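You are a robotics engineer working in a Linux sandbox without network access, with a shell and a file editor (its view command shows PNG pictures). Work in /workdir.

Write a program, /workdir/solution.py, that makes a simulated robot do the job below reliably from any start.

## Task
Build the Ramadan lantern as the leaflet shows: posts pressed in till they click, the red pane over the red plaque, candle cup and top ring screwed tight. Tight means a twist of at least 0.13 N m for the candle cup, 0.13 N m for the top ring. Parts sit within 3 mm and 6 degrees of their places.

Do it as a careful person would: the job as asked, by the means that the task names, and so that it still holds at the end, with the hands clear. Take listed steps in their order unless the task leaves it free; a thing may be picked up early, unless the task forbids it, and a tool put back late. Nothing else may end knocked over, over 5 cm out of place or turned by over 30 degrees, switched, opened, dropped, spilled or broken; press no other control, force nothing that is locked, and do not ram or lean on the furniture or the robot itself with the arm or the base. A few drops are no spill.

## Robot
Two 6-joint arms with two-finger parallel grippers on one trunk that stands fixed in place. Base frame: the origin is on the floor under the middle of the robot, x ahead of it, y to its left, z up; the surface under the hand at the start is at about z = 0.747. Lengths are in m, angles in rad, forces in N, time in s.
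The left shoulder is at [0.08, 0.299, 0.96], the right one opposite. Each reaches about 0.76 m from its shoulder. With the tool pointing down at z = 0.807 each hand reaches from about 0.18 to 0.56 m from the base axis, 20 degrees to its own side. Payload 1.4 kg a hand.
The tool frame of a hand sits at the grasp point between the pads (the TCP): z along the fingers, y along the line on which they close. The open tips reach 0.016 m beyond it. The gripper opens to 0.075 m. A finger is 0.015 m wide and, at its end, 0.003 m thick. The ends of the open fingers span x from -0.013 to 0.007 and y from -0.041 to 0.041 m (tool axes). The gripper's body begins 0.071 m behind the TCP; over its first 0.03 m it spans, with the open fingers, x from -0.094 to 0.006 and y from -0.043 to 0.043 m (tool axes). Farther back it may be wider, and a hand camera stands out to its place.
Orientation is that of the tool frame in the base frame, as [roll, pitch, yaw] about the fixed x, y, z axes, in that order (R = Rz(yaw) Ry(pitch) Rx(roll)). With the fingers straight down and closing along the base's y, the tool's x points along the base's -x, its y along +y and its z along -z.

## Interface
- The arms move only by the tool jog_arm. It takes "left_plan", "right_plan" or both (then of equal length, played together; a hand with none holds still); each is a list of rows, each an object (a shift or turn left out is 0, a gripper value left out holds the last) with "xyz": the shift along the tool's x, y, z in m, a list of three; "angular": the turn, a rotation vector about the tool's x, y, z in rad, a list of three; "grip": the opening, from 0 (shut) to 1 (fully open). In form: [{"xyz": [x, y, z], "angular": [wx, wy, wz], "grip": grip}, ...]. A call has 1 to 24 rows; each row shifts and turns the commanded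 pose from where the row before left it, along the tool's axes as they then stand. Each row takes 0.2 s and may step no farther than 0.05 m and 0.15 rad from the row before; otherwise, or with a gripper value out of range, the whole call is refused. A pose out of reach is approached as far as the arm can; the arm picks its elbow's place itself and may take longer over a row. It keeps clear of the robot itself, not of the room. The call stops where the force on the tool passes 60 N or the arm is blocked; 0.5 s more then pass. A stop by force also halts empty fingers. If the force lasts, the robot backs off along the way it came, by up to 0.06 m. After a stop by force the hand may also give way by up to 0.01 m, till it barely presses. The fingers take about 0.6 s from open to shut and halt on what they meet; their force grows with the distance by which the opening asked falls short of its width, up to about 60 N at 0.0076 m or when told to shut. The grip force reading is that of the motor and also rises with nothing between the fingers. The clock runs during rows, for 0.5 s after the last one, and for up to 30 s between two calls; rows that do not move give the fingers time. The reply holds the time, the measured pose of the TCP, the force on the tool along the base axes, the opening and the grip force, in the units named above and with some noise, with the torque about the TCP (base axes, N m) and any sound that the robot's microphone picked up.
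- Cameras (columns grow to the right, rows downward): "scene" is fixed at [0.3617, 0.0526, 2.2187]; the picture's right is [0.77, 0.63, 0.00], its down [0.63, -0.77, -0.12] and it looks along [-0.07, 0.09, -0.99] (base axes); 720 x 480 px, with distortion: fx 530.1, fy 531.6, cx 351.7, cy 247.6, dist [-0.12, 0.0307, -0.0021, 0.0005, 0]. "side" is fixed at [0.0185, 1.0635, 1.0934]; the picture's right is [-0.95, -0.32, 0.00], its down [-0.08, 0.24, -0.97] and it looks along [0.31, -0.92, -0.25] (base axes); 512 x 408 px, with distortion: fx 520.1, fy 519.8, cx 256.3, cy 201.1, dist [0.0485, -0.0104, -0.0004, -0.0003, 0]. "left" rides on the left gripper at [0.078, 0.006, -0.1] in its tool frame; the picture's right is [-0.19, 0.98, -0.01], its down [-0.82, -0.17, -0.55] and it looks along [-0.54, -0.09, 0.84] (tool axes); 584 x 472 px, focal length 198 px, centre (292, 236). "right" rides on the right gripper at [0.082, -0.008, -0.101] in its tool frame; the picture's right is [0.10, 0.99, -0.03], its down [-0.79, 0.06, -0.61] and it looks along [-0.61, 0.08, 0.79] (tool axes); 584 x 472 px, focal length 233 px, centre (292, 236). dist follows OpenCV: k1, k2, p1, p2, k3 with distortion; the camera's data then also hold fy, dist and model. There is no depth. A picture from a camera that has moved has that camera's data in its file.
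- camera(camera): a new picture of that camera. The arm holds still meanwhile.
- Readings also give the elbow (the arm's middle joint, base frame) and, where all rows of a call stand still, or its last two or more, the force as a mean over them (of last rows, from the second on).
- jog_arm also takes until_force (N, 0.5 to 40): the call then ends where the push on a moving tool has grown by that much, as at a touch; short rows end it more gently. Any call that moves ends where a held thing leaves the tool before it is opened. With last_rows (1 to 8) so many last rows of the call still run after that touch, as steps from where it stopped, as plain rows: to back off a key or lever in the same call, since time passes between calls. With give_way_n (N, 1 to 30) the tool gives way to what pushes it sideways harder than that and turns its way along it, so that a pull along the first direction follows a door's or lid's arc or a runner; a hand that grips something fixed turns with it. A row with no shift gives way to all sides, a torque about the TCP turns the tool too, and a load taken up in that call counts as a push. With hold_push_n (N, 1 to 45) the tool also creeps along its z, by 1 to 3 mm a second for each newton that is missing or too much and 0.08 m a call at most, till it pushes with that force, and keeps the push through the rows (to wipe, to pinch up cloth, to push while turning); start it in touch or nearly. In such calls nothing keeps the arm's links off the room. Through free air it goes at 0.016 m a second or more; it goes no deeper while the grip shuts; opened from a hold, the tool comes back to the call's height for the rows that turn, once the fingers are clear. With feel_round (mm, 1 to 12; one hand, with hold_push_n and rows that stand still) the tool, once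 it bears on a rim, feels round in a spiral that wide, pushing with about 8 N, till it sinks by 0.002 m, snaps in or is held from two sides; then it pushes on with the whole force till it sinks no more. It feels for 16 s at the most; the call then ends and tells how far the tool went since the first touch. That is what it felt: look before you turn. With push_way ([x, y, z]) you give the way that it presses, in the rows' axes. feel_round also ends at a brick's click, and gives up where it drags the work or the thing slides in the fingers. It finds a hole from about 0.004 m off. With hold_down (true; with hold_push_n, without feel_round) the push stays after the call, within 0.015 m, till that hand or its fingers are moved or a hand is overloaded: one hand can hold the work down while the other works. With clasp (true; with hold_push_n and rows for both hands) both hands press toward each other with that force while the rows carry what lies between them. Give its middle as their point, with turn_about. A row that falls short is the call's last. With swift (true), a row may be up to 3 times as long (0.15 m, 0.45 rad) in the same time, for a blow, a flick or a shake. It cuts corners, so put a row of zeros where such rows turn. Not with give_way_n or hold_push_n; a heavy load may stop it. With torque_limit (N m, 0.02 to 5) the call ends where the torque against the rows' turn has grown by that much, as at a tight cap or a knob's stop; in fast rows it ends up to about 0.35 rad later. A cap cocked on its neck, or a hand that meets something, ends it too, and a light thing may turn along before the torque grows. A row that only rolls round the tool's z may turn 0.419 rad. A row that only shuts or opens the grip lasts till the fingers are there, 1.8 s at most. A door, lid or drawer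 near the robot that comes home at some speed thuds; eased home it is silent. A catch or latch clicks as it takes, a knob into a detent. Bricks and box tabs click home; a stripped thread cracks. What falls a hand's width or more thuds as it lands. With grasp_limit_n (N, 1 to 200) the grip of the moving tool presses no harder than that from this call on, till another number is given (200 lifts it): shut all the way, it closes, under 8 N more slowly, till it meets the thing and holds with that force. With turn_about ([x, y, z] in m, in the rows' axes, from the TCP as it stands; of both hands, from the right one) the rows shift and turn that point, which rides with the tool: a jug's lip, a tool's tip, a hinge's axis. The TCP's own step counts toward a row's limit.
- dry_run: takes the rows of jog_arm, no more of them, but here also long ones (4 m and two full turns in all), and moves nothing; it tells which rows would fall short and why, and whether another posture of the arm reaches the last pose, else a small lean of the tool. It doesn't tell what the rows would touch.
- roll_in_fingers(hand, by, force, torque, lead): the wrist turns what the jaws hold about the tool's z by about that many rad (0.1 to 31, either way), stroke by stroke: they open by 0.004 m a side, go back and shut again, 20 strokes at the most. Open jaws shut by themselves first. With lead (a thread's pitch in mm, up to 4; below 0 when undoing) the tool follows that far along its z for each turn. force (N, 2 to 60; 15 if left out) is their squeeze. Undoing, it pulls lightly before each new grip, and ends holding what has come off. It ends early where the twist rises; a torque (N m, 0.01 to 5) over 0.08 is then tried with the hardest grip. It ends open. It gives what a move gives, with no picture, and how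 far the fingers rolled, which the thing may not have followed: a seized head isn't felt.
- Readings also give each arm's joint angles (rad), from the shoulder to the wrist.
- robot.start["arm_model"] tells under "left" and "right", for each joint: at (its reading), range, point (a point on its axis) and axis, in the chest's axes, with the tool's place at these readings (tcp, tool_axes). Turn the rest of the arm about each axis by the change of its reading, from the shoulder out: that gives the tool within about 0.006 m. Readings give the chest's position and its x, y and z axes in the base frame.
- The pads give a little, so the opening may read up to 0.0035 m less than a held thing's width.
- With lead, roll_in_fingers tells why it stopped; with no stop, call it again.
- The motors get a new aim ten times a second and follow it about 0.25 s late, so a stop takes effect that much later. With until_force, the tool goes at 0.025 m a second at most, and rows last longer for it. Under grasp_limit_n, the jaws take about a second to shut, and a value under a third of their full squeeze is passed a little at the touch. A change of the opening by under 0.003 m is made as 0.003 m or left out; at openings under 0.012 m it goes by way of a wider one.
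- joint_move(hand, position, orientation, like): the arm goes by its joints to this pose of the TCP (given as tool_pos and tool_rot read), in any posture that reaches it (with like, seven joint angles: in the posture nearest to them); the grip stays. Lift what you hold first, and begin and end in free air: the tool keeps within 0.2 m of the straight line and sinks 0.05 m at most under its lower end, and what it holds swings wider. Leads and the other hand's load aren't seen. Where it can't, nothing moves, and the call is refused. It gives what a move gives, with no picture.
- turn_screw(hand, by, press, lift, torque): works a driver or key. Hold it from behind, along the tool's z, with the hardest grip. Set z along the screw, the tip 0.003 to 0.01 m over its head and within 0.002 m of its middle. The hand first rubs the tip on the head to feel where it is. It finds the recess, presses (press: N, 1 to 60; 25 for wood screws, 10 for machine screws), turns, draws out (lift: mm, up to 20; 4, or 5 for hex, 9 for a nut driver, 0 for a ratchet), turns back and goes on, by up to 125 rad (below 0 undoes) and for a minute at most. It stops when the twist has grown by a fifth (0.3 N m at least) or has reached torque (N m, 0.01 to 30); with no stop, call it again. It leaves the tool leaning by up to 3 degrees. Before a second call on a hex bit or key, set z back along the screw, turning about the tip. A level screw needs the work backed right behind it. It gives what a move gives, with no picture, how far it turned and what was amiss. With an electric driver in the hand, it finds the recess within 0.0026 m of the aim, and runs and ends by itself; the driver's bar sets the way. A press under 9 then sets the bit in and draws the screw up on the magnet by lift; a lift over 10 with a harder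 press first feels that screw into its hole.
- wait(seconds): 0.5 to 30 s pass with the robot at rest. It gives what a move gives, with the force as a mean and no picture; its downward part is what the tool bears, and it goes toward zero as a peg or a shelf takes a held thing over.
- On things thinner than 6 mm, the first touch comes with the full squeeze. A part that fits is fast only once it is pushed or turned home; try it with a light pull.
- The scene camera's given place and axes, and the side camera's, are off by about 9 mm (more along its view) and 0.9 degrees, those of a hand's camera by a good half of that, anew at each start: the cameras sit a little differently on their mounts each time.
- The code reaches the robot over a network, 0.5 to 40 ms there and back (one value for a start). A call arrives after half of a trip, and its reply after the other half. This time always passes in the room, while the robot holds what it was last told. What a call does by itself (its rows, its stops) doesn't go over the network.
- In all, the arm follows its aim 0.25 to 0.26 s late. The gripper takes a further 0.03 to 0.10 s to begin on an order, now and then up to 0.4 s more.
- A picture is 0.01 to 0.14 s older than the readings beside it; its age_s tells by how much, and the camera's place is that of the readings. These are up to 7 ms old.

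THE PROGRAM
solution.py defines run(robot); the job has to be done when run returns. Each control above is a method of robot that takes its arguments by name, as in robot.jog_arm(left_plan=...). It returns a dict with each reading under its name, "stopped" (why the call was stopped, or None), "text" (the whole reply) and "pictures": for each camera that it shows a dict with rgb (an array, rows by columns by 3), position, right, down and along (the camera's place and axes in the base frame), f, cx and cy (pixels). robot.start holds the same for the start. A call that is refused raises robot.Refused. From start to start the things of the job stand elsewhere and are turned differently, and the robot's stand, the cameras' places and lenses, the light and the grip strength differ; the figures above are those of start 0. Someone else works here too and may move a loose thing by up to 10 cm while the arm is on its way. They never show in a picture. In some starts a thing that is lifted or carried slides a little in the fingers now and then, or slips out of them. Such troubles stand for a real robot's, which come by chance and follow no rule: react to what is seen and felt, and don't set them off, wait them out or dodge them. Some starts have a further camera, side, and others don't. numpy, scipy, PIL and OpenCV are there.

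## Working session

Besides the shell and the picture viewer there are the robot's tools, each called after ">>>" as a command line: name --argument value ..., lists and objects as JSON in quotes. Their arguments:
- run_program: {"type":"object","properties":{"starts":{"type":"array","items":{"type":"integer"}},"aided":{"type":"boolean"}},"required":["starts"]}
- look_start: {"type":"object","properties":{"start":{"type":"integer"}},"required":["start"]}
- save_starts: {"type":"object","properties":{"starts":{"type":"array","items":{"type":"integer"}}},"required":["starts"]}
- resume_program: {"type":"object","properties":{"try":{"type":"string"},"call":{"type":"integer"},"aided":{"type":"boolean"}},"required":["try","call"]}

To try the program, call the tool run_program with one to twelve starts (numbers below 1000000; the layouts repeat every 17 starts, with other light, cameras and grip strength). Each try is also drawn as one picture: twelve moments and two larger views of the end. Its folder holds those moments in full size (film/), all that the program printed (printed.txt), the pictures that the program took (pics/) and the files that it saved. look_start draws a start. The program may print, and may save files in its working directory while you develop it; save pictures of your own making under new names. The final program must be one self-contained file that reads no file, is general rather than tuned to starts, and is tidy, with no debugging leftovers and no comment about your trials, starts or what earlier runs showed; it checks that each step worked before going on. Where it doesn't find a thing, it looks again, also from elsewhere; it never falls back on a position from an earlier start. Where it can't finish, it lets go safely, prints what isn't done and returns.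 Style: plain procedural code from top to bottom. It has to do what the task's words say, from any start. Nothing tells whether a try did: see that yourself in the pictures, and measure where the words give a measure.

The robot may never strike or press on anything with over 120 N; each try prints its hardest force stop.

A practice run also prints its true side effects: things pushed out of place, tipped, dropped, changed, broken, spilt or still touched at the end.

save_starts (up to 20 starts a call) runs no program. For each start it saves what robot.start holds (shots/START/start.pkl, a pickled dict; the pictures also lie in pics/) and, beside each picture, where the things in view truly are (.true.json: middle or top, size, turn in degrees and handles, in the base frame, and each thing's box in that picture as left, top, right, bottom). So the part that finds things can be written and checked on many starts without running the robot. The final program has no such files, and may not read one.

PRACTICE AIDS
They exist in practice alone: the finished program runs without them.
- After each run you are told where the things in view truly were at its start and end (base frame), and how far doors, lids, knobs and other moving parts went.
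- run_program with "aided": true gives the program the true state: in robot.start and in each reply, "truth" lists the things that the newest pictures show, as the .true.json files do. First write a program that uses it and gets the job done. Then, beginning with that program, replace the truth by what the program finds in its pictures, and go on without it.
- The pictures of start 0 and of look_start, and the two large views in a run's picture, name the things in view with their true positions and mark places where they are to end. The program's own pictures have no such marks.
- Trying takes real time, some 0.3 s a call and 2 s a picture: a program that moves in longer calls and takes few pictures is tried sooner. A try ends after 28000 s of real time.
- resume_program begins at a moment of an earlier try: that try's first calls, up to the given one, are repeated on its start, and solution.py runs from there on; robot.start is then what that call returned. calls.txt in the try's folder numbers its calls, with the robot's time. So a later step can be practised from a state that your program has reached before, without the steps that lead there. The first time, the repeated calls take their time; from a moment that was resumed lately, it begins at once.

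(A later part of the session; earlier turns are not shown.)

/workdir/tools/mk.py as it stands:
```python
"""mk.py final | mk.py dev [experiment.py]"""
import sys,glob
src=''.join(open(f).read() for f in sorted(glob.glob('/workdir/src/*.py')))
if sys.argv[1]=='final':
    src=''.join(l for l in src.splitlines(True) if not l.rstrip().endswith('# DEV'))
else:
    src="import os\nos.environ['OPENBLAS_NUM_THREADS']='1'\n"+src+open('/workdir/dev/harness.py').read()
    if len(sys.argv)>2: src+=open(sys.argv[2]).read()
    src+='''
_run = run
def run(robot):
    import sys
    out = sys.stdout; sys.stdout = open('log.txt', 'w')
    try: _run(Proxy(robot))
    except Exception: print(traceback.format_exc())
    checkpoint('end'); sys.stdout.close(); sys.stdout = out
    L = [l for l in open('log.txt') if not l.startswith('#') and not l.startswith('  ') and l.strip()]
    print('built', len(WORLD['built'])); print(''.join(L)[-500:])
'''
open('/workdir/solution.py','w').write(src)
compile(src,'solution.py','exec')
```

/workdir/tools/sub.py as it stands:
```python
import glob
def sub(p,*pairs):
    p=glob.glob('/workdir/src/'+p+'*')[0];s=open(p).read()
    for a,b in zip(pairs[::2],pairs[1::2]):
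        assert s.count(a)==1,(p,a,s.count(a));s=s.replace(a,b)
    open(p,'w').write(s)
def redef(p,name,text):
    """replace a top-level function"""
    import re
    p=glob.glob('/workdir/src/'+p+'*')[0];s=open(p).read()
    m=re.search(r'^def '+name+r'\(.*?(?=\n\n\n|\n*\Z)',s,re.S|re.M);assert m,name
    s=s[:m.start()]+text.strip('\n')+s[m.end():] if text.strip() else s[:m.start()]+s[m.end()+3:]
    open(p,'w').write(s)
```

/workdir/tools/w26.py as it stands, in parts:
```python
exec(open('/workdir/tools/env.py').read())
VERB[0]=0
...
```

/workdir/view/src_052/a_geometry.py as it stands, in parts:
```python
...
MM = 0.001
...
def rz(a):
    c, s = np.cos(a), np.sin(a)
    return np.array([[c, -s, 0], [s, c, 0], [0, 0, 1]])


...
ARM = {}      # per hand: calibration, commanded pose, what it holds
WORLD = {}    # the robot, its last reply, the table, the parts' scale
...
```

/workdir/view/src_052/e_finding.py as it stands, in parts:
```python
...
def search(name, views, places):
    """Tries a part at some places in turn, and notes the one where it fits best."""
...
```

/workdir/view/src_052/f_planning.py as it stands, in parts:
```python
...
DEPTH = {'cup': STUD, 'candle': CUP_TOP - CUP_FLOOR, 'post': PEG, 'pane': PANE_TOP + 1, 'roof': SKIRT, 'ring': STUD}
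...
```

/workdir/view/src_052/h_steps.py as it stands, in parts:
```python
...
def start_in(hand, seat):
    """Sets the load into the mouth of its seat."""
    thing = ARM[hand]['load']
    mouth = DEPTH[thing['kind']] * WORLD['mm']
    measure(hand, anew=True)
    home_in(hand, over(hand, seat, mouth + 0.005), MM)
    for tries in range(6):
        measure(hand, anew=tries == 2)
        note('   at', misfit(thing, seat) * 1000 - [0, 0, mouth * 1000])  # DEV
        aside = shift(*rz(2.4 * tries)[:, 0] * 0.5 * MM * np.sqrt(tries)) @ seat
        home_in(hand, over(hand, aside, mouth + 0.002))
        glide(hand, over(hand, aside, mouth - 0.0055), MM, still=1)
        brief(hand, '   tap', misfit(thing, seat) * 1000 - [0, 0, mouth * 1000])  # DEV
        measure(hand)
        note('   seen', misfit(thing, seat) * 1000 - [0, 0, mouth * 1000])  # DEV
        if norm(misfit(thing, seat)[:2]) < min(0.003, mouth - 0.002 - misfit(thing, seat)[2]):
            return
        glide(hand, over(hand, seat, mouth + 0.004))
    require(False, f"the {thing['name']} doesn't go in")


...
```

>>> run_program --starts '[304,305,306,307,308,309,310,311,312,313,314,315]'

```text
start 304: the program ran to its end; ended at 1602 s after 978 calls; force stops 0; side effects: none; picture: runs/052_start304/film.png
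truly, at the start (base frame, m): lantern plinth middle [0.426, 0.122, 0.76], turned -88.0 degrees; lantern candle middle [0.499, -0.416, 0.788], turned -29.0 degrees; red glass pane middle [0.273, -0.348, 0.811], turned -94.0 degrees; green glass pane middle [0.466, -0.349, 0.811], turned 76.0 degrees; blue glass pane middle [0.311, -0.35, 0.811], turned -102.0 degrees; yellow glass pane middle [0.37, -0.35, 0.811], turned 78.0 degrees; lantern roof middle [0.344, -0.22, 0.801], turned 131.0 degrees; candle cup middle [0.415, 0.283, 0.773], turned -146.0 degrees; corner post middle [0.336, 0.428, 0.818], turned 92.0 degrees; corner post middle [0.32, 0.379, 0.819], turned -94.0 degrees; corner post middle [0.388, 0.422, 0.818], turned 81.0 degrees; corner post middle [0.39, 0.374, 0.819], turned -94.0 degrees; top ring middle [0.309, 0.32, 0.764], turned -124.0 degrees; post board middle [0.429, 0.342, 0.757], turned -94.0 degrees; pane board middle [0.392, -0.296, 0.761], turned -94.0 degrees; lantern leaflet middle [0.675, 0.051, 0.877], turned -94.0 degrees
truly, at the end (base frame, m): lantern plinth middle [0.308, 0.043, 0.76], turned -95.0 degrees; lantern candle middle [0.309, 0.043, 0.812], turned 91.0 degrees; red glass pane middle [0.267, 0.046, 0.82], turned 85.0 degrees; green glass pane middle [0.306, 0.0, 0.82], turned -5.0 degrees; blue glass pane middle [0.352, 0.04, 0.82], turned 85.0 degrees; yellow glass pane middle [0.312, 0.085, 0.82], turned -5.0 degrees; lantern roof middle [0.309, 0.043, 0.912], turned 174.0 degrees; candle cup middle [0.309, 0.043, 0.782], turned -38.0 degrees; corner post middle [0.355, 0.081, 0.816], turned 85.0 degrees; corner post middle [0.263, 0.004, 0.816], turned 85.0 degrees; corner post middle [0.27, 0.088, 0.816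], turned -95.0 degrees; corner post middle [0.347, -0.003, 0.816], turned -5.0 degrees; top ring middle [0.309, 0.043, 0.97], turned 111.0 degrees; small yellow t-shirt middle [0.446, 0.615, 0.781], its own corners (two of the hem, then the upper outer ends) [[0.522, 0.559, 0.75], [0.345, 0.547, 0.753], [0.378, 0.614, 0.749], [0.467, 0.617, 0.749]], the middle of its top edge [0.381, 0.636, 0.75], 18% lying open; pane board middle [0.392, -0.296, 0.761], turned -94.0 degrees; washing tub middle [0.453, 0.605, 0.784], turned -3.0 degrees
built 13
The lantern is built.

start 305: the program ran to its end; ended at 1691 s after 1013 calls; force stops 0; side effects: none; picture: runs/052_start305/film.png
truly, at the start (base frame, m): lantern plinth middle [0.489, 0.125, 0.76], turned 99.0 degrees; lantern candle middle [0.516, -0.243, 0.789], turned -150.0 degrees; red glass pane middle [0.382, -0.31, 0.813], turned -97.0 degrees; yellow glass pane middle [0.419, -0.324, 0.813], turned 80.0 degrees; green glass pane middle [0.302, -0.298, 0.813], turned -83.0 degrees; blue glass pane middle [0.264, -0.294, 0.813], turned 83.0 degrees; lantern roof middle [0.353, -0.134, 0.802], turned 51.0 degrees; candle cup middle [0.382, 0.298, 0.774], turned 151.0 degrees; corner post middle [0.35, 0.49, 0.821], turned -96.0 degrees; corner post middle [0.343, 0.418, 0.821], turned -96.0 degrees; corner post middle [0.422, 0.483, 0.821], turned -96.0 degrees; corner post middle [0.415, 0.411, 0.821], turned 84.0 degrees; top ring middle [0.517, 0.38, 0.765], turned 23.0 degrees; pane board middle [0.388, -0.249, 0.761], turned -97.0 degrees; post board middle [0.453, 0.376, 0.757], turned -96.0 degrees
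truly, at the end (base frame, m): lantern plinth middle [0.307, 0.059, 0.76], turned 101.0 degrees; lantern candle middle [0.307, 0.058, 0.814], turned -56.0 degrees; red glass pane middle [0.349, 0.067, 0.822], turned 101.0 degrees; yellow glass pane middle [0.298, 0.101, 0.822], turned -169.0 degrees; green glass pane middle [0.263, 0.05, 0.822], turned -79.0 degrees; blue glass pane middle [0.314, 0.016, 0.822], turned 11.0 degrees; lantern roof middle [0.307, 0.058, 0.916], turned 100.0 degrees; candle cup middle [0.306, 0.059, 0.783], turned -22.0 degrees; corner post middle [0.357, 0.024, 0.818], turned 101.0 degrees; corner post middle [0.272, 0.008, 0.818], turned 101.0 degrees; corner post middle [0.341, 0.109, 0.818], turned -79.0 degrees; corner post middle [0.256, 0.093, 0.818], turned -80.0 degrees; top ring middle [0.307, 0.058, 0.976], turned -132.0 degrees; small yellow t-shirt middle [0.476, 0.653, 0.781], its own corners (two of the hem, then the upper outer ends) [[0.552, 0.595, 0.75], [0.375, 0.587, 0.754], [0.409, 0.653, 0.749], [0.498, 0.655, 0.749]], the middle of its top edge [0.413, 0.675, 0.75], 18% lying open; washing tub middle [0.483, 0.643, 0.784], turned -4.0 degrees; pane board middle [0.388, -0.249, 0.761], turned -97.0 degrees
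built 13
Trouble: stopped in row 3 (left hand): the held thing left the tool; the commanded pose is now the measured one.
The lantern is built.

start 306: the program ran to its end; ended at 1816 s after 1020 calls; force stops 0; side effects: none; picture: runs/052_start306/film.png
truly, at the start (base frame, m): lantern plinth middle [0.357, 0.129, 0.761], turned 100.0 degrees; lantern candle middle [0.394, -0.147, 0.788], turned -9.0 degrees; red glass pane middle [0.232, -0.193, 0.809], turned -107.0 degrees; blue glass pane middle [0.422, -0.215, 0.809], turned 86.0 degrees; yellow glass pane middle [0.331, -0.239, 0.809], turned 83.0 degrees; green glass pane middle [0.309, -0.222, 0.809], turned -100.0 degrees; lantern roof middle [0.287, -0.075, 0.8], turned 28.0 degrees; candle cup middle [0.265, 0.347, 0.773], turned -63.0 degrees; corner post middle [0.239, 0.555, 0.816], turned -89.0 degrees; corner post middle [0.242, 0.469, 0.815], turned -99.0 degrees; corner post middle [0.292, 0.574, 0.815], turned 98.0 degrees; corner post middle [0.328, 0.484, 0.815], turned 78.0 degrees; top ring middle [0.402, 0.586, 0.76], turned 19.0 degrees; pane board middle [0.355, -0.173, 0.762], turned -97.0 degrees; post board middle [0.345, 0.463, 0.758], turned -89.0 degrees; lantern leaflet middle [0.604, 0.169, 0.88], turned -89.0 degrees
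truly, at the end (base frame, m): lantern plinth middle [0.345, 0.117, 0.761], turned 75.0 degrees; lantern candle middle [0.345, 0.117, 0.81], turned -144.0 degrees; red glass pane middle [0.383, 0.107, 0.818], turned -105.0 degrees; yellow glass pane middle [0.307, 0.127, 0.818], turned 75.0 degrees; green glass pane middle [0.335, 0.079, 0.818], turned 165.0 degrees; lantern roof middle [0.345, 0.117, 0.904], turned -16.0 degrees; candle cup middle [0.345, 0.117, 0.782], turned 62.0 degrees; corner post middle [0.296, 0.089, 0.814], turned 165.0 degrees; corner post middle [0.393, 0.145, 0.814], turned -104.0 degrees; corner post middle [0.317, 0.165, 0.814], turned -15.0 degrees; corner post middle [0.373, 0.068, 0.814], turned 75.0 degrees; top ring middle [0.345, 0.117, 0.958], turned -81.0 degrees; post board middle [0.344, 0.463, 0.758], turned -89.0 degrees; small yellow t-shirt middle [0.327, 0.738, 0.784], its own corners (two of the hem, then the upper outer ends) [[0.408, 0.69, 0.753], [0.234, 0.661, 0.756], [0.26, 0.731, 0.752], [0.348, 0.742, 0.752]], the middle of its top edge [0.261, 0.752, 0.753], 18% lying open; washing tub middle [0.335, 0.729, 0.789], turned 3.0 degrees
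built 13
Trouble: the red has slid in the jaws.
Trouble: the lantern is not where it was.
The lantern is built.

start 307: the program ran to its end; ended at 1794 s after 1147 calls; force stops 0; side effects: none; picture: runs/052_start307/film.png
truly, at the start (base frame, m): lantern plinth middle [0.449, 0.159, 0.767], turned 58.0 degrees; lantern candle middle [0.562, -0.277, 0.796], turned -27.0 degrees; red glass pane middle [0.439, -0.235, 0.82], turned -90.0 degrees; blue glass pane middle [0.474, -0.23, 0.82], turned 101.0 degrees; green glass pane middle [0.379, -0.235, 0.82], turned 90.0 degrees; yellow glass pane middle [0.319, -0.234, 0.82], turned -90.0 degrees; lantern roof middle [0.405, -0.094, 0.81], turned 7.0 degrees; candle cup middle [0.543, 0.33, 0.781], turned -4.0 degrees; corner post middle [0.322, 0.536, 0.827], turned 175.0 degrees; corner post middle [0.323, 0.486, 0.828], turned -92.0 degrees; corner post middle [0.394, 0.529, 0.827], turned 99.0 degrees; corner post middle [0.372, 0.476, 0.827], turned 76.0 degrees; top ring middle [0.468, 0.441, 0.772], turned 129.0 degrees; pane board middle [0.437, -0.173, 0.769], turned -90.0 degrees; post board middle [0.435, 0.451, 0.764], turned -92.0 degrees
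truly, at the end (base frame, m): lantern plinth middle [0.308, 0.082, 0.767], turned 11.0 degrees; lantern candle middle [0.307, 0.082, 0.821], turned 9.0 degrees; red glass pane middle [0.316, 0.039, 0.829], turned -169.0 degrees; blue glass pane middle [0.35, 0.091, 0.829], turned 101.0 degrees; green glass pane middle [0.299, 0.124, 0.829], turned 11.0 degrees; yellow glass pane middle [0.265, 0.073, 0.829], turned -79.0 degrees; lantern roof middle [0.308, 0.083, 0.923], turned 11.0 degrees; candle cup middle [0.308, 0.082, 0.79], turned 36.0 degrees; corner post middle [0.359, 0.048, 0.825], turned 12.0 degrees; corner post middle [0.274, 0.031, 0.825], turned -168.0 degrees; corner post middle [0.257, 0.116, 0.825], turned 12.0 degrees; corner post middle [0.342, 0.133, 0.825], turned 12.0 degrees; top ring middle [0.308, 0.083, 0.983], turned 115.0 degrees; post board middle [0.435, 0.451, 0.764], turned -92.0 degrees; small yellow t-shirt middle [0.451, 0.726, 0.789], its own corners (two of the hem, then the upper outer ends) [[0.53, 0.673, 0.758], [0.354, 0.654, 0.761], [0.384, 0.723, 0.757], [0.473, 0.729, 0.757]], the middle of its top edge [0.387, 0.744, 0.758], 18% lying open; washing tub middle [0.459, 0.717, 0.796], turned 0.0 degrees
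built 13
The lantern is built.

start 308: the program ran to its end; ended at 1661 s after 988 calls; force stops 0; side effects: none; picture: runs/052_start308/film.png
truly, at the start (base frame, m): lantern plinth middle [0.471, 0.037, 0.762], turned 42.0 degrees; lantern candle middle [0.556, -0.297, 0.791], turned 171.0 degrees; red glass pane middle [0.482, -0.377, 0.814], turned 90.0 degrees; yellow glass pane middle [0.369, -0.406, 0.814], turned -63.0 degrees; green glass pane middle [0.423, -0.371, 0.814], turned -93.0 degrees; blue glass pane middle [0.338, -0.401, 0.814], turned 107.0 degrees; lantern roof middle [0.348, -0.223, 0.804], turned 58.0 degrees; candle cup middle [0.596, 0.351, 0.775], turned -44.0 degrees; corner post middle [0.365, 0.396, 0.822], turned -95.0 degrees; corner post middle [0.353, 0.3, 0.821], turned -84.0 degrees; corner post middle [0.416, 0.401, 0.821], turned -177.0 degrees; corner post middle [0.417, 0.342, 0.821], turned 91.0 degrees; top ring middle [0.507, 0.298, 0.767], turned -34.0 degrees; pane board middle [0.426, -0.326, 0.763], turned -76.0 degrees; post board middle [0.469, 0.285, 0.759], turned -95.0 degrees
truly, at the end (base frame, m): lantern plinth middle [0.342, -0.033, 0.762], turned 11.0 degrees; lantern candle middle [0.342, -0.032, 0.815], turned 91.0 degrees; yellow glass pane middle [0.383, -0.024, 0.823], turned 101.0 degrees; green glass pane middle [0.334, 0.01, 0.823], turned 11.0 degrees; blue glass pane middle [0.3, -0.041, 0.823], turned -79.0 degrees; lantern roof middle [0.342, -0.033, 0.916], turned 100.0 degrees; candle cup middle [0.342, -0.033, 0.785], turned -23.0 degrees; corner post middle [0.392, -0.066, 0.819], turned -169.0 degrees; corner post middle [0.308, -0.083, 0.819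], turned -169.0 degrees; corner post middle [0.375, 0.018, 0.819], turned 101.0 degrees; corner post middle [0.292, 0.001, 0.819], turned 10.0 degrees; top ring middle [0.342, -0.033, 0.975], turned 161.0 degrees; pane board middle [0.426, -0.326, 0.763], turned -76.0 degrees; small yellow t-shirt middle [0.498, 0.558, 0.784], its own corners (two of the hem, then the upper outer ends) [[0.574, 0.502, 0.752], [0.398, 0.489, 0.756], [0.43, 0.557, 0.752], [0.519, 0.56, 0.752]], the middle of its top edge [0.434, 0.578, 0.753], 18% lying open; washing tub middle [0.505, 0.548, 0.789], turned -2.0 degrees
built 13
The lantern is built.

start 309: the program ran to its end; ended at 1740 s after 1062 calls; force stops 0; side effects: none; picture: runs/052_start309/film.png
truly, at the start (base frame, m): lantern plinth middle [0.423, 0.258, 0.756], turned -133.0 degrees; lantern candle middle [0.595, 0.085, 0.784], turned 58.0 degrees; red glass pane middle [0.656, 0.048, 0.807], turned -63.0 degrees; yellow glass pane middle [0.528, -0.069, 0.807], turned -50.0 degrees; green glass pane middle [0.626, -0.007, 0.807], turned -41.0 degrees; blue glass pane middle [0.592, -0.032, 0.807], turned -49.0 degrees; lantern roof middle [0.422, 0.075, 0.793], turned -45.0 degrees; candle cup middle [0.288, 0.479, 0.769], turned 174.0 degrees; corner post middle [0.058, 0.547, 0.814], turned 36.0 degrees; corner post middle [0.098, 0.49, 0.814], turned 125.0 degrees; corner post middle [0.115, 0.587, 0.814], turned -55.0 degrees; corner post middle [0.155, 0.53, 0.814], turned 125.0 degrees; top ring middle [0.214, 0.575, 0.76], turned 82.0 degrees; small yellow t-shirt middle [0.021, 0.746, 0.777], its own corners (two of the hem, then the upper outer ends) [[0.115, 0.756,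 0.746], [-0.007, 0.628, 0.75], [-0.028, 0.699, 0.746], [0.035, 0.762, 0.746]], the middle of its top edge [-0.04, 0.717, 0.746], 18% lying open; washing tub middle [0.033, 0.743, 0.783], turned 40.0 degrees; post board middle [0.205, 0.528, 0.753], turned -55.0 degrees
truly, at the end (base frame, m): lantern plinth middle [0.404, 0.358, 0.756], turned -134.0 degrees; lantern candle middle [0.404, 0.357, 0.808], turned 79.0 degrees; red glass pane middle [0.374, 0.387, 0.816], turned 46.0 degrees; yellow glass pane middle [0.375, 0.326, 0.816], turned -44.0 degrees; green glass pane middle [0.434, 0.327, 0.816], turned 46.0 degrees; blue glass pane middle [0.434, 0.387, 0.816], turned -44.0 degrees; lantern roof middle [0.404, 0.357, 0.907], turned -45.0 degrees; candle cup middle [0.404, 0.357, 0.778], turned 140.0 degrees; corner post middle [0.345, 0.356, 0.811], turned 45.0 degrees; corner post middle [0.403, 0.416, 0.811], turned 46.0 degrees; corner post middle [0.405, 0.298, 0.811], turned -135.0 degrees; corner post middle [0.464, 0.358, 0.811], turned 136.0 degrees; top ring middle [0.404, 0.357, 0.965], turned 96.0 degrees; post board middle [0.205, 0.528, 0.753], turned -55.0 degrees; lantern leaflet middle [0.589, 0.456, 0.873], turned -50.0 degrees; small yellow t-shirt middle [0.021, 0.746, 0.777], its own corners (two of the hem, then the upper outer ends) [[0.115, 0.756, 0.746], [-0.007, 0.628, 0.75], [-0.028, 0.699, 0.746], [0.035, 0.762, 0.746]], the middle of its top edge [-0.04, 0.717, 0.746], 18% lying open
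built 13
The lantern is built.

start 310: the program ran to its end; ended at 1989 s after 1172 calls; force stops 0; side effects: none; picture: runs/052_start310/film.png
truly, at the start (base frame, m): lantern plinth middle [0.486, 0.422, 0.765], turned -51.0 degrees; lantern candle middle [0.746, 0.223, 0.792], turned -54.0 degrees; red glass pane middle [0.634, 0.019, 0.814], turned -40.0 degrees; blue glass pane middle [0.716, 0.149, 0.814], turned -41.0 degrees; yellow glass pane middle [0.664, 0.074, 0.814], turned 142.0 degrees; green glass pane middle [0.755, 0.182, 0.814], turned 144.0 degrees; lantern roof middle [0.551, 0.177, 0.804], turned 93.0 degrees; candle cup middle [0.27, 0.506, 0.778], turned -80.0 degrees; corner post middle [0.078, 0.598, 0.821], turned -59.0 degrees; corner post middle [0.112, 0.541, 0.821], turned -59.0 degrees; corner post middle [0.143, 0.61, 0.82], turned 34.0 degrees; corner post middle [0.169, 0.576, 0.821], turned -59.0 degrees; top ring middle [0.202, 0.617, 0.77], turned -74.0 degrees; small yellow t-shirt middle [0.0, 0.774, 0.787], its own corners (two of the hem, then the upper outer ends) [[0.092, 0.8, 0.756], [-0.006, 0.653, 0.76], [-0.04, 0.72, 0.756], [0.012, 0.792, 0.756]], the middle of its top edge [-0.055, 0.736, 0.757], 18% lying open; washing tub middle [0.013, 0.774, 0.79], turned 50.0 degrees; post board middle [0.216, 0.571, 0.762], turned -59.0 degrees
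truly, at the end (base frame, m): lantern plinth middle [0.38, 0.406, 0.765], turned -114.0 degrees; red glass pane middle [0.345, 0.422, 0.822], turned 66.0 degrees; blue glass pane middle [0.364, 0.37, 0.822], turned 156.0 degrees; yellow glass pane middle [0.417, 0.39, 0.822], turned -114.0 degrees; green glass pane middle [0.397, 0.442, 0.822], turned 156.0 degrees; lantern roof middle [0.38, 0.406, 0.908], turned 156.0 degrees; candle cup middle [0.38, 0.406, 0.786], turned 56.0 degrees; corner post middle [0.36, 0.458, 0.818], turned -114.0 degrees; corner post middle [0.401, 0.354, 0.818], turned -113.0 degrees; corner post middle [0.328, 0.386, 0.818], turned -24.0 degrees; corner post middle [0.433, 0.426, 0.818], turned 155.0 degrees; top ring middle [0.38, 0.406, 0.963], turned 41.0 degrees; post board middle [0.216, 0.571, 0.762], turned -59.0 degrees; lantern leaflet middle [0.593, 0.598, 0.884], turned -39.0 degrees
built 13
The lantern is built.

start 311: the program ran to its end; ended at 1961 s after 1075 calls; force stops 0; side effects: none; picture: runs/052_start311/film.png
truly, at the start (base frame, m): lantern plinth middle [0.462, 0.002, 0.762], turned -92.0 degrees; lantern candle middle [0.463, -0.397, 0.788], turned -21.0 degrees; red glass pane middle [0.38, -0.416, 0.809], turned 91.0 degrees; yellow glass pane middle [0.253, -0.432, 0.809], turned 79.0 degrees; green glass pane middle [0.305, -0.416, 0.809], turned 80.0 degrees; blue glass pane middle [0.324, -0.414, 0.809], turned 81.0 degrees; lantern roof middle [0.261, -0.235, 0.797], turned -20.0 degrees; candle cup middle [0.517, 0.268, 0.774], turned -108.0 degrees; corner post middle [0.345, 0.398, 0.815], turned 87.0 degrees; corner post middle [0.316, 0.331, 0.816],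 turned -97.0 degrees; corner post middle [0.39, 0.388, 0.816], turned -97.0 degrees; corner post middle [0.381, 0.323, 0.816], turned -97.0 degrees; top ring middle [0.401, 0.257, 0.766], turned -13.0 degrees; pane board middle [0.336, -0.371, 0.762], turned -88.0 degrees; post board middle [0.415, 0.29, 0.759], turned -97.0 degrees; lantern leaflet middle [0.634, -0.096, 0.88], turned -98.0 degrees
truly, at the end (base frame, m): lantern plinth middle [0.266, 0.023, 0.762], turned -174.0 degrees; lantern candle middle [0.266, 0.022, 0.81], turned 95.0 degrees; red glass pane middle [0.261, 0.061, 0.818], turned -174.0 degrees; yellow glass pane middle [0.227, 0.018, 0.818], turned -84.0 degrees; green glass pane middle [0.27, -0.017, 0.818], turned 6.0 degrees; blue glass pane middle [0.305, 0.026, 0.818], turned -84.0 degrees; lantern roof middle [0.266, 0.021, 0.903], turned -84.0 degrees; candle cup middle [0.266, 0.022, 0.782], turned 32.0 degrees; corner post middle [0.231, -0.021, 0.814], turned 7.0 degrees; corner post middle [0.309, -0.013, 0.814], turned 96.0 degrees; corner post middle [0.301, 0.065, 0.814], turned 96.0 degrees; corner post middle [0.222, 0.057, 0.814], turned 96.0 degrees; top ring middle [0.266, 0.021, 0.957], turned -87.0 degrees; pane board middle [0.336, -0.371, 0.762], turned -88.0 degrees; small yellow t-shirt middle [0.454, 0.548, 0.784], its own corners (two of the hem, then the upper outer ends) [[0.527, 0.489, 0.753], [0.351, 0.485, 0.756], [0.386, 0.55, 0.752], [0.475, 0.549, 0.752]], the middle of its top edge [0.391, 0.572, 0.753], 18% lying open; washing tub middle [0.461, 0.538, 0.788], turned -5.0 degrees
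built 13
Trouble: the post 1 sticks.
The lantern is built.

start 312: the program ran to its end; ended at 1901 s after 1213 calls; force stops 0; side effects: none; picture: runs/052_start312/film.png
truly, at the start (base frame, m): lantern plinth middle [0.337, 0.392, 0.767], turned -168.0 degrees; lantern candle middle [0.546, 0.251, 0.796], turned -120.0 degrees; red glass pane middle [0.601, 0.07, 0.82], turned -61.0 degrees; green glass pane middle [0.546, 0.057, 0.82], turned 130.0 degrees; blue glass pane middle [0.521, 0.013, 0.82], turned 130.0 degrees; yellow glass pane middle [0.654, 0.11, 0.82], turned -50.0 degrees; lantern roof middle [0.468, 0.19, 0.809], turned -65.0 degrees; candle cup middle [0.23, 0.605, 0.78], turned -101.0 degrees; corner post middle [0.02, 0.623, 0.826], turned 127.0 degrees; corner post middle [0.048, 0.582, 0.827], turned 131.0 degrees; corner post middle [0.036, 0.671, 0.826], turned 140.0 degrees; corner post middle [0.103, 0.629, 0.827], turned 131.0 degrees; top ring middle [0.15, 0.641, 0.772], turned -90.0 degrees; post board middle [0.155, 0.633, 0.764], turned -49.0 degrees; lantern leaflet middle [0.58, 0.557, 0.884], turned -47.0 degrees; pane board middle [0.572, 0.135, 0.768], turned -50.0 degrees
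truly, at the end (base frame, m): lantern plinth middle [0.362, 0.467, 0.767], turned 172.0 degrees; lantern candle middle [0.362, 0.467, 0.821], turned -128.0 degrees; red glass pane middle [0.368, 0.509, 0.829], turned -8.0 degrees; green glass pane middle [0.319, 0.472, 0.829], turned -98.0 degrees; blue glass pane middle [0.357, 0.424, 0.829], turned 173.0 degrees; yellow glass pane middle [0.404, 0.461, 0.829], turned 83.0 degrees; lantern roof middle [0.361, 0.467, 0.923], turned -98.0 degrees; candle cup middle [0.362, 0.467, 0.79], turned -103.0 degrees; corner post middle [0.41, 0.504, 0.824], turned 83.0 degrees; corner post middle [0.399, 0.418, 0.824], turned -8.0 degrees; corner post middle [0.313, 0.429, 0.824], turned 82.0 degrees; corner post middle [0.324, 0.515, 0.824], turned 82.0 degrees; top ring middle [0.361, 0.467, 0.983], turned 122.0 degrees; post board middle [0.155, 0.633, 0.764], turned -49.0 degrees; lantern leaflet middle [0.58, 0.557, 0.884], turned -47.0 degrees
built 13
Trouble: the post 1 doesn't go in.
Trouble: the post 1 doesn't go in.
Trouble: the red is no longer there.
The lantern is built.

start 313: the program ran to its end; ended at 1713 s after 1032 calls; force stops 0; side effects: none; picture: runs/052_start313/film.png
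truly, at the start (base frame, m): lantern plinth middle [0.505, 0.128, 0.762], turned 114.0 degrees; lantern candle middle [0.56, -0.177, 0.791], turned 135.0 degrees; red glass pane middle [0.392, -0.316, 0.815], turned 91.0 degrees; green glass pane middle [0.452, -0.315, 0.815], turned -89.0 degrees; blue glass pane middle [0.492, -0.328, 0.815], turned -80.0 degrees; yellow glass pane middle [0.332, -0.317, 0.815], turned 91.0 degrees; lantern roof middle [0.316, -0.148, 0.801], turned 3.0 degrees; candle cup middle [0.596, 0.354, 0.775], turned -152.0 degrees; corner post middle [0.356, 0.452, 0.821], turned 102.0 degrees; corner post middle [0.364, 0.403, 0.822], turned 2.0 degrees; corner post middle [0.439, 0.472, 0.822], turned 3.0 degrees; corner post middle [0.432, 0.374, 0.821], turned 84.0 degrees; top ring middle [0.53, 0.46, 0.767], turned -114.0 degrees; pane board middle [0.448, -0.253, 0.763], turned -89.0 degrees; post board middle [0.476, 0.367, 0.759], turned -93.0 degrees; lantern leaflet middle [0.719, 0.031, 0.879], turned -92.0 degrees
truly, at the end (base frame, m): lantern plinth middle [0.336, 0.053, 0.762], turned 11.0 degrees; lantern candle middle [0.335, 0.054, 0.816], turned 167.0 degrees; red glass pane middle [0.344, 0.011, 0.824], turned 11.0 degrees; green glass pane middle [0.378, 0.062, 0.824], turned 101.0 degrees; blue glass pane middle [0.326, 0.096, 0.824], turned 11.0 degrees; yellow glass pane middle [0.293, 0.046, 0.824], turned -79.0 degrees; lantern roof middle [0.335, 0.054, 0.918], turned 101.0 degrees; candle cup middle [0.335, 0.054, 0.785], turned -33.0 degrees; corner post middle [0.302, 0.003, 0.819], turned 11.0 degrees; corner post middle [0.369, 0.105, 0.819], turned 102.0 degrees; corner post middle [0.284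, 0.088, 0.819], turned -169.0 degrees; corner post middle [0.387, 0.02, 0.819], turned 11.0 degrees; top ring middle [0.335, 0.054, 0.977], turned -49.0 degrees; small yellow t-shirt middle [0.495, 0.652, 0.783], its own corners (two of the hem, then the upper outer ends) [[0.572, 0.596, 0.752], [0.395, 0.584, 0.755], [0.428, 0.651, 0.751], [0.517, 0.654, 0.751]], the middle of its top edge [0.431, 0.672, 0.752], 18% lying open; washing tub middle [0.502, 0.642, 0.786], turned -2.0 degrees
built 13
Trouble: the cup has come loose.
The lantern is built.

start 314: the program ran to its end; ended at 1810 s after 1134 calls; force stops 0; side effects: none; picture: runs/052_start314/film.png
truly, at the start (base frame, m): lantern plinth middle [0.355, 0.358, 0.774], turned -66.0 degrees; lantern candle middle [0.622, 0.245, 0.803], turned 60.0 degrees; red glass pane middle [0.583, 0.042, 0.826], turned -54.0 degrees; green glass pane middle [0.638, 0.085, 0.826], turned 120.0 degrees; blue glass pane middle [0.548, 0.029, 0.826], turned 124.0 degrees; yellow glass pane middle [0.51, 0.018, 0.826], turned -40.0 degrees; lantern roof middle [0.466, 0.153, 0.816], turned 10.0 degrees; candle cup middle [0.206, 0.511, 0.787], turned -168.0 degrees; corner post middle [0.003, 0.623, 0.834], turned 131.0 degrees; corner post middle [0.079, 0.57, 0.833], turned 136.0 degrees; corner post middle [0.074, 0.656, 0.833], turned 121.0 degrees; corner post middle [0.105, 0.616, 0.834], turned -49.0 degrees; top ring middle [0.13, 0.775, 0.773], turned 99.0 degrees; post board middle [0.156, 0.62, 0.771], turned -49.0 degrees; small yellow t-shirt middle [-0.034, 0.83, 0.795], its own corners (two of the hem, then the upper outer ends) [[0.059, 0.845, 0.764], [-0.055, 0.711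, 0.767], [-0.081, 0.781, 0.763], [-0.021, 0.847, 0.763]], the middle of its top edge [-0.093, 0.798, 0.764], 18% lying open; washing tub middle [-0.022, 0.828, 0.799], turned 43.0 degrees
truly, at the end (base frame, m): lantern plinth middle [0.364, 0.419, 0.774], turned -111.0 degrees; lantern candle middle [0.364, 0.419, 0.828], turned 33.0 degrees; red glass pane middle [0.324, 0.435, 0.836], turned 69.0 degrees; green glass pane middle [0.349, 0.379, 0.836], turned 159.0 degrees; blue glass pane middle [0.405, 0.403, 0.836], turned -111.0 degrees; yellow glass pane middle [0.38, 0.46, 0.836], turned -21.0 degrees; lantern roof middle [0.365, 0.419, 0.93], turned 68.0 degrees; candle cup middle [0.364, 0.419, 0.797], turned -97.0 degrees; corner post middle [0.42, 0.444, 0.831], turned 69.0 degrees; corner post middle [0.389, 0.363, 0.831], turned 69.0 degrees; corner post middle [0.308, 0.394, 0.831], turned 69.0 degrees; corner post middle [0.34, 0.475, 0.831], turned -111.0 degrees; top ring middle [0.365, 0.419, 0.989], turned 149.0 degrees; post board middle [0.156, 0.62, 0.771], turned -49.0 degrees; lantern leaflet middle [0.558, 0.571, 0.891], turned -47.0 degrees
built 13
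The lantern is built.

start 315: the program ran to its end; ended at 1993 s after 1199 calls; force stops 0; side effects: none; picture: runs/052_start315/film.png
truly, at the start (base frame, m): lantern plinth middle [0.412, 0.341, 0.771], turned 133.0 degrees; lantern candle middle [0.676, 0.191, 0.799], turned -165.0 degrees; red glass pane middle [0.541, 0.019, 0.822], turned -71.0 degrees; blue glass pane middle [0.669, 0.079, 0.822], turned -81.0 degrees; yellow glass pane middle [0.612, 0.059, 0.822], turned 104.0 degrees; green glass pane middle [0.587, 0.059, 0.822], turned 113.0 degrees; lantern roof middle [0.553, 0.176, 0.812], turned -166.0 degrees; candle cup middle [0.232, 0.756, 0.784], turned 116.0 degrees; corner post middle [0.046, 0.61, 0.83], turned -48.0 degrees; corner post middle [0.094, 0.558, 0.83], turned 132.0 degrees; corner post middle [0.08, 0.644, 0.829], turned -52.0 degrees; corner post middle [0.145, 0.605, 0.83], turned 132.0 degrees; top ring middle [0.183, 0.582, 0.776], turned -158.0 degrees; post board middle [0.195, 0.61, 0.768], turned -48.0 degrees; small yellow t-shirt middle [0.006, 0.832, 0.793], its own corners (two of the hem, then the upper outer ends) [[0.1, 0.845, 0.762], [-0.017, 0.713, 0.765], [-0.041, 0.784, 0.761], [0.02, 0.848, 0.761]], the middle of its top edge [-0.053, 0.801, 0.762], 18% lying open; washing tub middle [0.019, 0.83, 0.801], turned 42.0 degrees
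truly, at the end (base frame, m): lantern plinth middle [0.375, 0.407, 0.771], turned 63.0 degrees; lantern candle middle [0.374, 0.408, 0.823], turned -141.0 degrees; red glass pane middle [0.412, 0.389, 0.831], turned 63.0 degrees; blue glass pane middle [0.394, 0.445, 0.831], turned -27.0 degrees; yellow glass pane middle [0.354, 0.37, 0.831], turned 153.0 degrees; green glass pane middle [0.336, 0.426, 0.831], turned -117.0 degrees; lantern roof middle [0.374, 0.408, 0.922], turned -117.0 degrees; candle cup middle [0.374, 0.408, 0.793], turned 72.0 degrees; corner post middle [0.355, 0.464, 0.827], turned -27.0 degrees; corner post middle [0.393, 0.351, 0.827], turned -28.0 degrees; corner post middle [0.317, 0.389, 0.827], turned 153.0 degrees; corner post middle [0.43, 0.426, 0.827], turned -27.0 degrees; top ring middle [0.374, 0.408, 0.98], turned 63.0 degrees; post board middle [0.195, 0.61, 0.768], turned -48.0 degrees; lantern leaflet middle [0.584, 0.562, 0.889], turned -49.0 degrees
built 13
The lantern is built.
```

```bash
cd /workdir && python3 tools/mk.py final; show(){ echo "== $1"; grep -v "home\|TRUE\|== " runs/052_start$1/log.txt | grep -B$2 -A$3 "^Trouble" | cut -c1-$4; }; show 305 4 7 150; show 313 9 14 260; show 306 4 5 120; show 311 6 1 120
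```

```text
== 305
#970 stroke left 1.571 [0.08, 0.05, 0.09, 0.2, 0.17, 0.18] 0.005 [-1.2, 0.6, 25.2]
#974    lantern left 0 0.833 [-0.71 -0.85 -0.15] [-0.06 -0.06 -0.11]
#974    on stud 0.779 [ 0.    0.   -0.32] [ 0.  -0.   1.2]
#981    >> {'stopped': 'stopped in row 3 (left hand): the held thing left the tool; the commanded pose is now the measured one', 'stopped in row 3 (le
Trouble: stopped in row 3 (left hand): the held thing left the tool; the commanded pose is now the measured one.
#990    lantern left 0 0.763 [ 1.82  2.13 -0.23] [-0.07  0.12  1.53]
#990    lantern left 0 0.77 [-0.17  0.6  -0.05] [ 0.08 -0.24  0.14]
#990    lantern left 0 0.809 [ 0.05 -0.1   0.4 ] [-0.01 -0.09  0.14]
#990 seated ring 1.038 [0.56 0.43 0.91] [-0.06 -0.22 10.61]
#990 strokes left 3.2 0.25
#993    lantern left 0 0.799 [-0.54 -0.48  0.39] [ 0.16  0.05 -0.19]
#997    lantern left 0 0.785 [-0.57  0.14 -0.52] [ 0.15  0.08 -0.04]
== 313
#248 slide 0.0 left [-170.2   -68.85    0.  ] [-0.   -0.   -0.26]
#250    lantern left 1 0.736 [-0.06  0.    0.29] [ 0.09  0.07 -0.06]
#253    lantern left 6 0.671 [ 0.27  1.06 -0.91] [-0.12 -0.22  0.19]
#253    on stud 0.599 [-0.   -0.    1.65] [-0.  0. -0.]
#256 carried [-0.99  1.05 -5.61] F [ 3.1 -1.2 -8.1] M [-0.11, -0.17, 0.02] w 0.032
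#258 carried [-3.2   7.16 -4.02] F [ 2.5  0.2 -8.6] M [-0.27, -0.19, -0.03] w 0.032
#259 carried [-5.62  8.51  0.44] F [0.1 4.5 5.2] M [-0.89, 0.05, 0.02] w 0.032
#267 stroke left 0.4 [0.14, 0.14, 0.15, 0.13, 0.13, 0.19, 0.19, 0.19] 0.032 [2.4, 6.8, 34.9]
#271    lantern left 13 0.702 [ 1.94 -0.91  1.59] [ -0.45  -0.25 -28.23]
Trouble: the cup has come loose.
#273 spot 4.574 [0.19 0.38 0.74 0.21 0.16 0.13 0.13]
#273 slide 0.0 left [ 4.81 -8.88  0.  ] [-0.    0.   -1.05]
#276    lantern left 0 0.794 [ 1.56  1.38 -0.91] [ 0.2  -0.12  0.18]
#279    lantern left 0 0.743 [-0.01  0.18 -0.06] [-0.04  0.04 -0.06]
#279    on stud 0.632 [-0.   -0.    1.09] [ 0. -0.  0.]
#283 carried [-1.2  -0.2  -6.28] F [  1.4  -0.6 -12.9] M [-0.11, -0.02, 0.04] w 0.032
#284 carried [-1.58  3.52 -5.02] F [ -3.9   3.3 -10.1] M [0.05, 0.0, 0.04] w 0.032
#285 carried [-2.55  3.75  0.19] F [-0.6  1.6 -0.2] M [-0.56, -0.77, -0.02] w 0.032
#289 stroke left 0.4 [0.1, 0.25, 0.2, 0.74] 0.032 [-3.9, 0.5, 27.1]
#293    lantern left 0 0.837 [0.71 1.88 1.73] [-0.34  0.41  0.63]
#303 closer candle 1.006 [-0.29 -0.22  0.87] [ 0.29 -0.01 -4.25]
#303 option 0.229 right 15.0 [ 0.  0. 35.]
#306 pregrasp 0.994 0.177 [ 0.83 -0.09 -1.05]
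#312 gripped 0.023 F [-0.58  0.    0.72] M [-0.01, 0.01, -0.01] w 0.022
== 306
#694 gripped 0.003 F [ 0.51 -0.87  1.03] M [0.0, -0.01, 0.05] w 0.002
#701    lantern right 0 0.829 [ 0.29 -0.82 -0.85] [-0.44 -0.29 -0.06]
#701    lantern left 2 0.72 [-1.86 -2.04 -2.41] [ 0.25 -0.19  0.15]
#701    held 1 0.916 [ -3.92   0.26 -12.06] [ 0.01 -1.06  0.27]
Trouble: the red has slid in the jaws.
#708    lantern right 0 0.752 [1.44 1.83 1.65] [ 0.07  0.25 -0.08]
#708    lantern left 0 0.75 [-0.97 -1.23 -1.57] [-0.07 -0.25  0.22]
#708    held 1 0.952 [0.18 0.09 0.39] [ 0.17  0.22 -0.09]
#714    lantern right 2 0.718 [ 0.81 -0.85  0.15] [-0.14 -0.25 -0.38]
#714    lantern left 0 0.76 [-1.84 -0.36 -0.4 ] [0.23 0.24 0.1 ]
--
#963    lantern left 63 0.608 [-0.13 -0.73  0.27] [ 0.   -0.11 -0.09]
#963    on stud 0.601 [-0.    0.   -0.05] [0.   0.   0.68]
#973 stroke left 3.142 [0.03, 0.06, 0.08, 0.15, 0.13, 0.15, 0.11, 0.71] 0.005 [-2.2, -0.6, 11.3]
#978    lantern left 63 0.35 [2.63 6.45 1.4 ] [ 2.44 -0.48 -8.63]
Trouble: the lantern is not where it was.
#993 found lantern 0.567 [5.21 7.61 1.37]
#993 plaque [0. 0. 0. 0.]
#1000    lantern left 63 0.585 [-1.13 -1.33 -0.36] [ 0.36  0.1  -0.51]
#1000    lantern left 7 0.668 [-0.82 -0.73 -0.78] [-0.83  0.27 -0.12]
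#1000    lantern left 63 0.563 [-1.19 -2.04  0.58] [ 0.7  -0.4  -0.39]
== 311
#533    tap [ 0.29 -0.55 -1.93] F [ 0.1  1.3 15.5] M [0.1, -0.01, -0.01] w 0.014
#535    lantern right 0 0.891 [ 0.08 -0.13  0.1 ] [ 0.01 -0.02  0.04]
#535    lantern left 1 0.732 [-0.81  0.89 -1.44] [ 0.29  0.09 -0.04]
#535    held 0 0.778 [ 0.64  2.58 -4.14] [ 0.82 -0.22 -0.1 ]
#535    seen [ 0.24  2.77 -4.96]
#536    down [0.53 2.61 5.86] F [-2.6  3.  20.3] M [0.02, 0.0, -0.04] w 0.014
Trouble: the post 1 sticks.
#543    lantern right 0 0.817 [-0.86  1.92  0.29] [-0.61 -0.24  0.76]
```

```bash
cd /workdir && awk '/== overpost 1/{f=1} f{print} /== post 1/{exit}' runs/052_start312/log.txt | grep -v "home\|TRUE\|lantern\|held 0" | cut -c1-110 | head -70; grep -B8 -m1 "== overpost 1" runs/052_start312/log.txt | cut -c1-120
```

```text
#465 == overpost 1: sim 763s real 1887s cpu 217s pics 111
#467    held 1 0.89 [-0.41 -0.96  0.34] [ 0.03 -0.04 -0.29]
#471    at [ 0.04 -3.3   3.22]
#479    tap [ 0.41 -0.53 -1.42] F [0.6 0.4 8.3] M [-0.1, 0.13, -0.03] w 0.016
#481    seen [-0.47  0.28 -0.78]
#484    at [-2.07 -1.76  4.  ]
#492    tap [-0.13 -0.6  -2.2 ] F [-0.2 -0.2 15.6] M [-0.1, 0.16, 0.03] w 0.016
#494    seen [ 0.59 -1.23 -0.93]
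#497    held 1 0.921 [-0.08  0.09  0.08] [ 0.33  0.02 -0.05]
#497    at [ 0.7  -1.18  2.02]
#505    tap [-1.44 -0.6  -1.7 ] F [ 0.7  0.6 11.3] M [-0.11, 0.13, 0.01] w 0.016
#507    seen [-1.77  0.16 -0.39]
#510    at [-1.83 -1.05  2.38]
#517    tap [-1.06 -0.71 -1.81] F [-2.4 -2.7 12.2] M [-0.07, 0.18, -0.03] w 0.016
#519    seen [ 0.06 -1.02 -0.45]
#522    at [0.   1.85 2.24]
#530    tap [ 0.01 -1.78 -4.41] F [ 0.  -0.6 -0.5] M [0.01, 0.02, 0.03] w 0.016
#532    seen [-0.22 -3.53 -3.59]
#535    at [-0.46 -0.12  3.01]
#543    tap [-1.38  0.   -2.02] F [ 2.5 -0.1  9.3] M [-0.05, 0.16, -0.02] w 0.016
#545    seen [-0.75  2.89 -0.49]
Trouble: the post 1 doesn't go in.
#546 == trouble546: sim 837s real 2094s cpu 239s pics 137
#553 == overpost 1: sim 857s real 2133s cpu 241s pics 138
#555    held 1 0.994 [ 0.02 -3.1   0.31] [-1.36 -0.07  0.03]
#560    at [ 0.1  -0.71  3.83]
#563    tap [-1.23 -0.23 -1.7 ] F [ 0.9 -0.2 11.9] M [-0.08, 0.16, 0.03] w 0.016
#565    seen [-0.08  1.31 -0.42]
#568    at [-1.52 -1.25  2.13]
#576    tap [-0.09 -0.15 -1.96] F [ 1.   0.4 12.6] M [-0.08, 0.16, -0.02] w 0.016
#578    seen [-0.47  1.78 -1.07]
#581    held 1 1.003 [-0.19 -2.48 -0.06] [-1.35  0.06 -0.04]
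#581    at [-1.72 -2.41  0.89]
#589    tap [-0.66  1.26 -2.6 ] F [ 0.3  0.9 12.1] M [-0.13, 0.18, -0.02] w 0.016
#591    seen [ 0.03  1.44 -1.77]
#594    at [-2.29 -1.5   2.19]
#602    tap [-1.35 -0.7  -2.49] F [ 0.1 -0.5  8.6] M [-0.09, 0.12, 0.02] w 0.016
#604    seen [-0.65 -0.41 -1.26]
#607    at [ 0.29 -0.05  4.52]
#610    tap [ 0.43  0.81 -1.4 ] F [ 0.3 -0.7 12.4] M [-0.11, 0.15, 0.01] w 0.016
#612    seen [ 0.51  1.34 -1.07]
#615    at [-2.78  2.24  2.37]
#619    tap [-0.71 -0.23 -2.4 ] F [-0.6 -0.4 12.2] M [-0.11, 0.11, 0.01] w 0.016
#621    seen [-1.1   0.47 -0.42]
Trouble: the post 1 doesn't go in.
#622 == trouble622: sim 917s real 2294s cpu 258s pics 164
#629 == overpost 1: sim 937s real 2333s cpu 260s pics 165
#631    held 1 0.997 [ 0.33 -2.22  0.14] [-0.72 -0.08  0.06]
#637    at [ 0.5  -1.14  4.49]
#644    tap [ 0.17 -0.51 -1.56] F [0.6 0.4 9.3] M [-0.08, 0.12, 0.0] w 0.016
#646    seen [-0.36  2.6  -0.11]
#649    at [1.88 0.21 4.55]
#657    tap [ 0.07  0.2  -1.  ] F [ 0.8  0.9 12.6] M [-0.1, 0.06, -0.05] w 0.016
#659    seen [-0.07 -0.93 -0.1 ]
#662    held 1 1.001 [-0.06  0.52 -0.94] [-1.53  0.09  0.02]
#662    at [-0.95 -0.18  1.23]
#667    tap [ 0.34  0.95 -1.91] F [-1.1  0.1  6.5] M [-0.06, 0.06, -0.01] w 0.016
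#669    seen [ 0.77  0.87 -1.64]
#672    at [ 0.38 -0.57  4.74]
#675    tap [-1.6  -0.47 -1.59] F [-1.  -2.  10.6] M [-0.05, 0.14, 0.04] w 0.016
#677    seen [-0.18 -0.39 -0.93]
#680    at [-2.66 -2.45  0.53]
#688    tap [ 0.02 -0.24 -1.73] F [ 0.   0.6 10.5] M [-0.11, 0.15, 0.02] w 0.016
#690    seen [-0.26  0.9  -0.59]
#693    at [-1.55  2.28  3.92]
#696    tap [-1.36 -0.11 -4.68] F [0.  0.1 0.6] M [0.01, 0.01, 0.01] w 0.016
#698    seen [ 0.11 -2.55 -4.77]
#699    down [ 0.49 -3.09  1.5 ] F [2.8 1.3 6.8] M [-0.1, 0.09, -0.04] w 0.016
#700    press 6 F [-0.9  0.6  9.1] M [-0.08, 0.05, -0.01] w 0.016
#701    press 11 F [ 1.6  0.  14.9] M [-0.08, 0.05, 0.02] w 0.016
#435 seated post 3 1.142 [-0.3   0.25  0.65] [0.24 0.2  1.41]
#435    TRUE []
#435 == post 3: sim 698s real 1780s cpu 205s pics 106
#445 closer post 1 1.146 [-0.02 -0.07  0.44] [ 0.2  -0.07 -0.82]
#445 option 0.212 left 15.0 [ 0.  0. 90.]
#448 pregrasp 1.071 0.3 [-0.69 -0.27  0.21]
#457      home [-0.03  0.23 -0.4 ] [1.0, 1.6, 0.8]
#459 gripped 0.016 F [ 0.16 -0.27  1.15] M [0.01, 0.0, 0.0] w 0.016
#465 == overpost 1: sim 763s real 1887s cpu 217s pics 111
```

```bash
cd /workdir && python3 - <<'EOF'
import sys; sys.path.insert(0,'/workdir/tools')
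from sub import *
sub('h_','''    """Sets the load into the mouth of its seat."""
    thing = ARM[hand]['load']
    mouth = DEPTH[thing['kind']] * WORLD['mm']
''','''    """Sets the load into the mouth of its seat, trying round it in a spiral that is wider after a trouble."""
    thing = ARM[hand]['load']
    mouth, spiral = DEPTH[thing['kind']] * WORLD['mm'], (1 + (WORLD['troubles'] - thing['taken']) % 3) * MM / 2
''',"rz(2.4 * tries)[:, 0] * 0.5 * MM * np.sqrt(tries)","rz(2.4 * tries)[:, 0] * spiral * np.sqrt(tries)")
EOF
grep -h "heard" runs/04[0234]_*/log.txt runs/052_*/log.txt | sed 's/.*heard.: //' | sort | uniq -c
python3 - <<'EOF'
import glob,re,collections
import numpy as np
C=collections.defaultdict(list); S=collections.defaultdict(list)
for f in sorted(glob.glob('/workdir/runs/04[234]_*/log.txt')+glob.glob('/workdir/runs/052_*/log.txt')):
    n=0; tq=[]
    for l in open(f):
        if '  tap ' in l: n+=1
        m=re.search(r'stroke \w+ \S+ \[(.*?)\]',l)
        if m: tq+=[float(x) for x in m.group(1).split(',') if x.strip()]
        m=re.search(r'== (cup|candle|post|red|green|blue|yellow|roof|ring)[ :]',l)
        if m:
            k=m.group(1); C['pane' if k in('red','green','blue','yellow') else k].append(n); n=0
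            if tq: S[k].append(max(np.convolve(tq,[.5,.5],'valid'))); tq=[]
for k,v in C.items(): print(k,sorted(collections.Counter(v).items()))
for k,v in S.items(): print(k,len(v),'peak twist (mean of two steps) min/5%/median/max',np.percentile(v,[0,5,50,100]).round(2))
EOF
```

```text
    233 'snap'}
      1 'thud', 'stopped in row 11 (left hand)': 'the held thing left the tool; the commanded pose is now the measured one'}
      1 'thud', 'stopped in row 12 (left hand)': 'the held thing left the tool; the commanded pose is now the measured one'}
      1 'thud', 'stopped in row 14 (left hand)': 'the held thing left the tool; the commanded pose is now the measured one'}
      1 'thud', 'stopped in row 17 (left hand)': 'the held thing left the tool; the commanded pose is now the measured one'}
      1 'thud', 'stopped in row 4 (left hand)': 'the held thing left the tool; the commanded pose is now the measured one'}
      1 'thud', 'stopped in row 6 (right hand)': 'the held thing left the tool; the commanded pose is now the measured one'}
      1 'thud', 'stopped in row 9 (left hand)': 'the held thing left the tool; the commanded pose is now the measured one'}
      1 'thud'}
cup [(1, 45), (2, 2), (4, 1)]
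candle [(1, 42), (2, 4), (3, 2)]
post [(1, 171), (2, 16), (3, 1), (4, 1), (5, 1), (7, 1), (18, 1)]
pane [(1, 181), (2, 9)]
roof [(1, 43), (2, 1), (3, 2)]
ring [(1, 28), (2, 7), (3, 5), (4, 6)]
cup 48 peak twist (mean of two steps) min/5%/median/max [0.34 0.36 0.56 0.73]
ring 46 peak twist (mean of two steps) min/5%/median/max [0.3  0.31 0.42 0.8 ]
```

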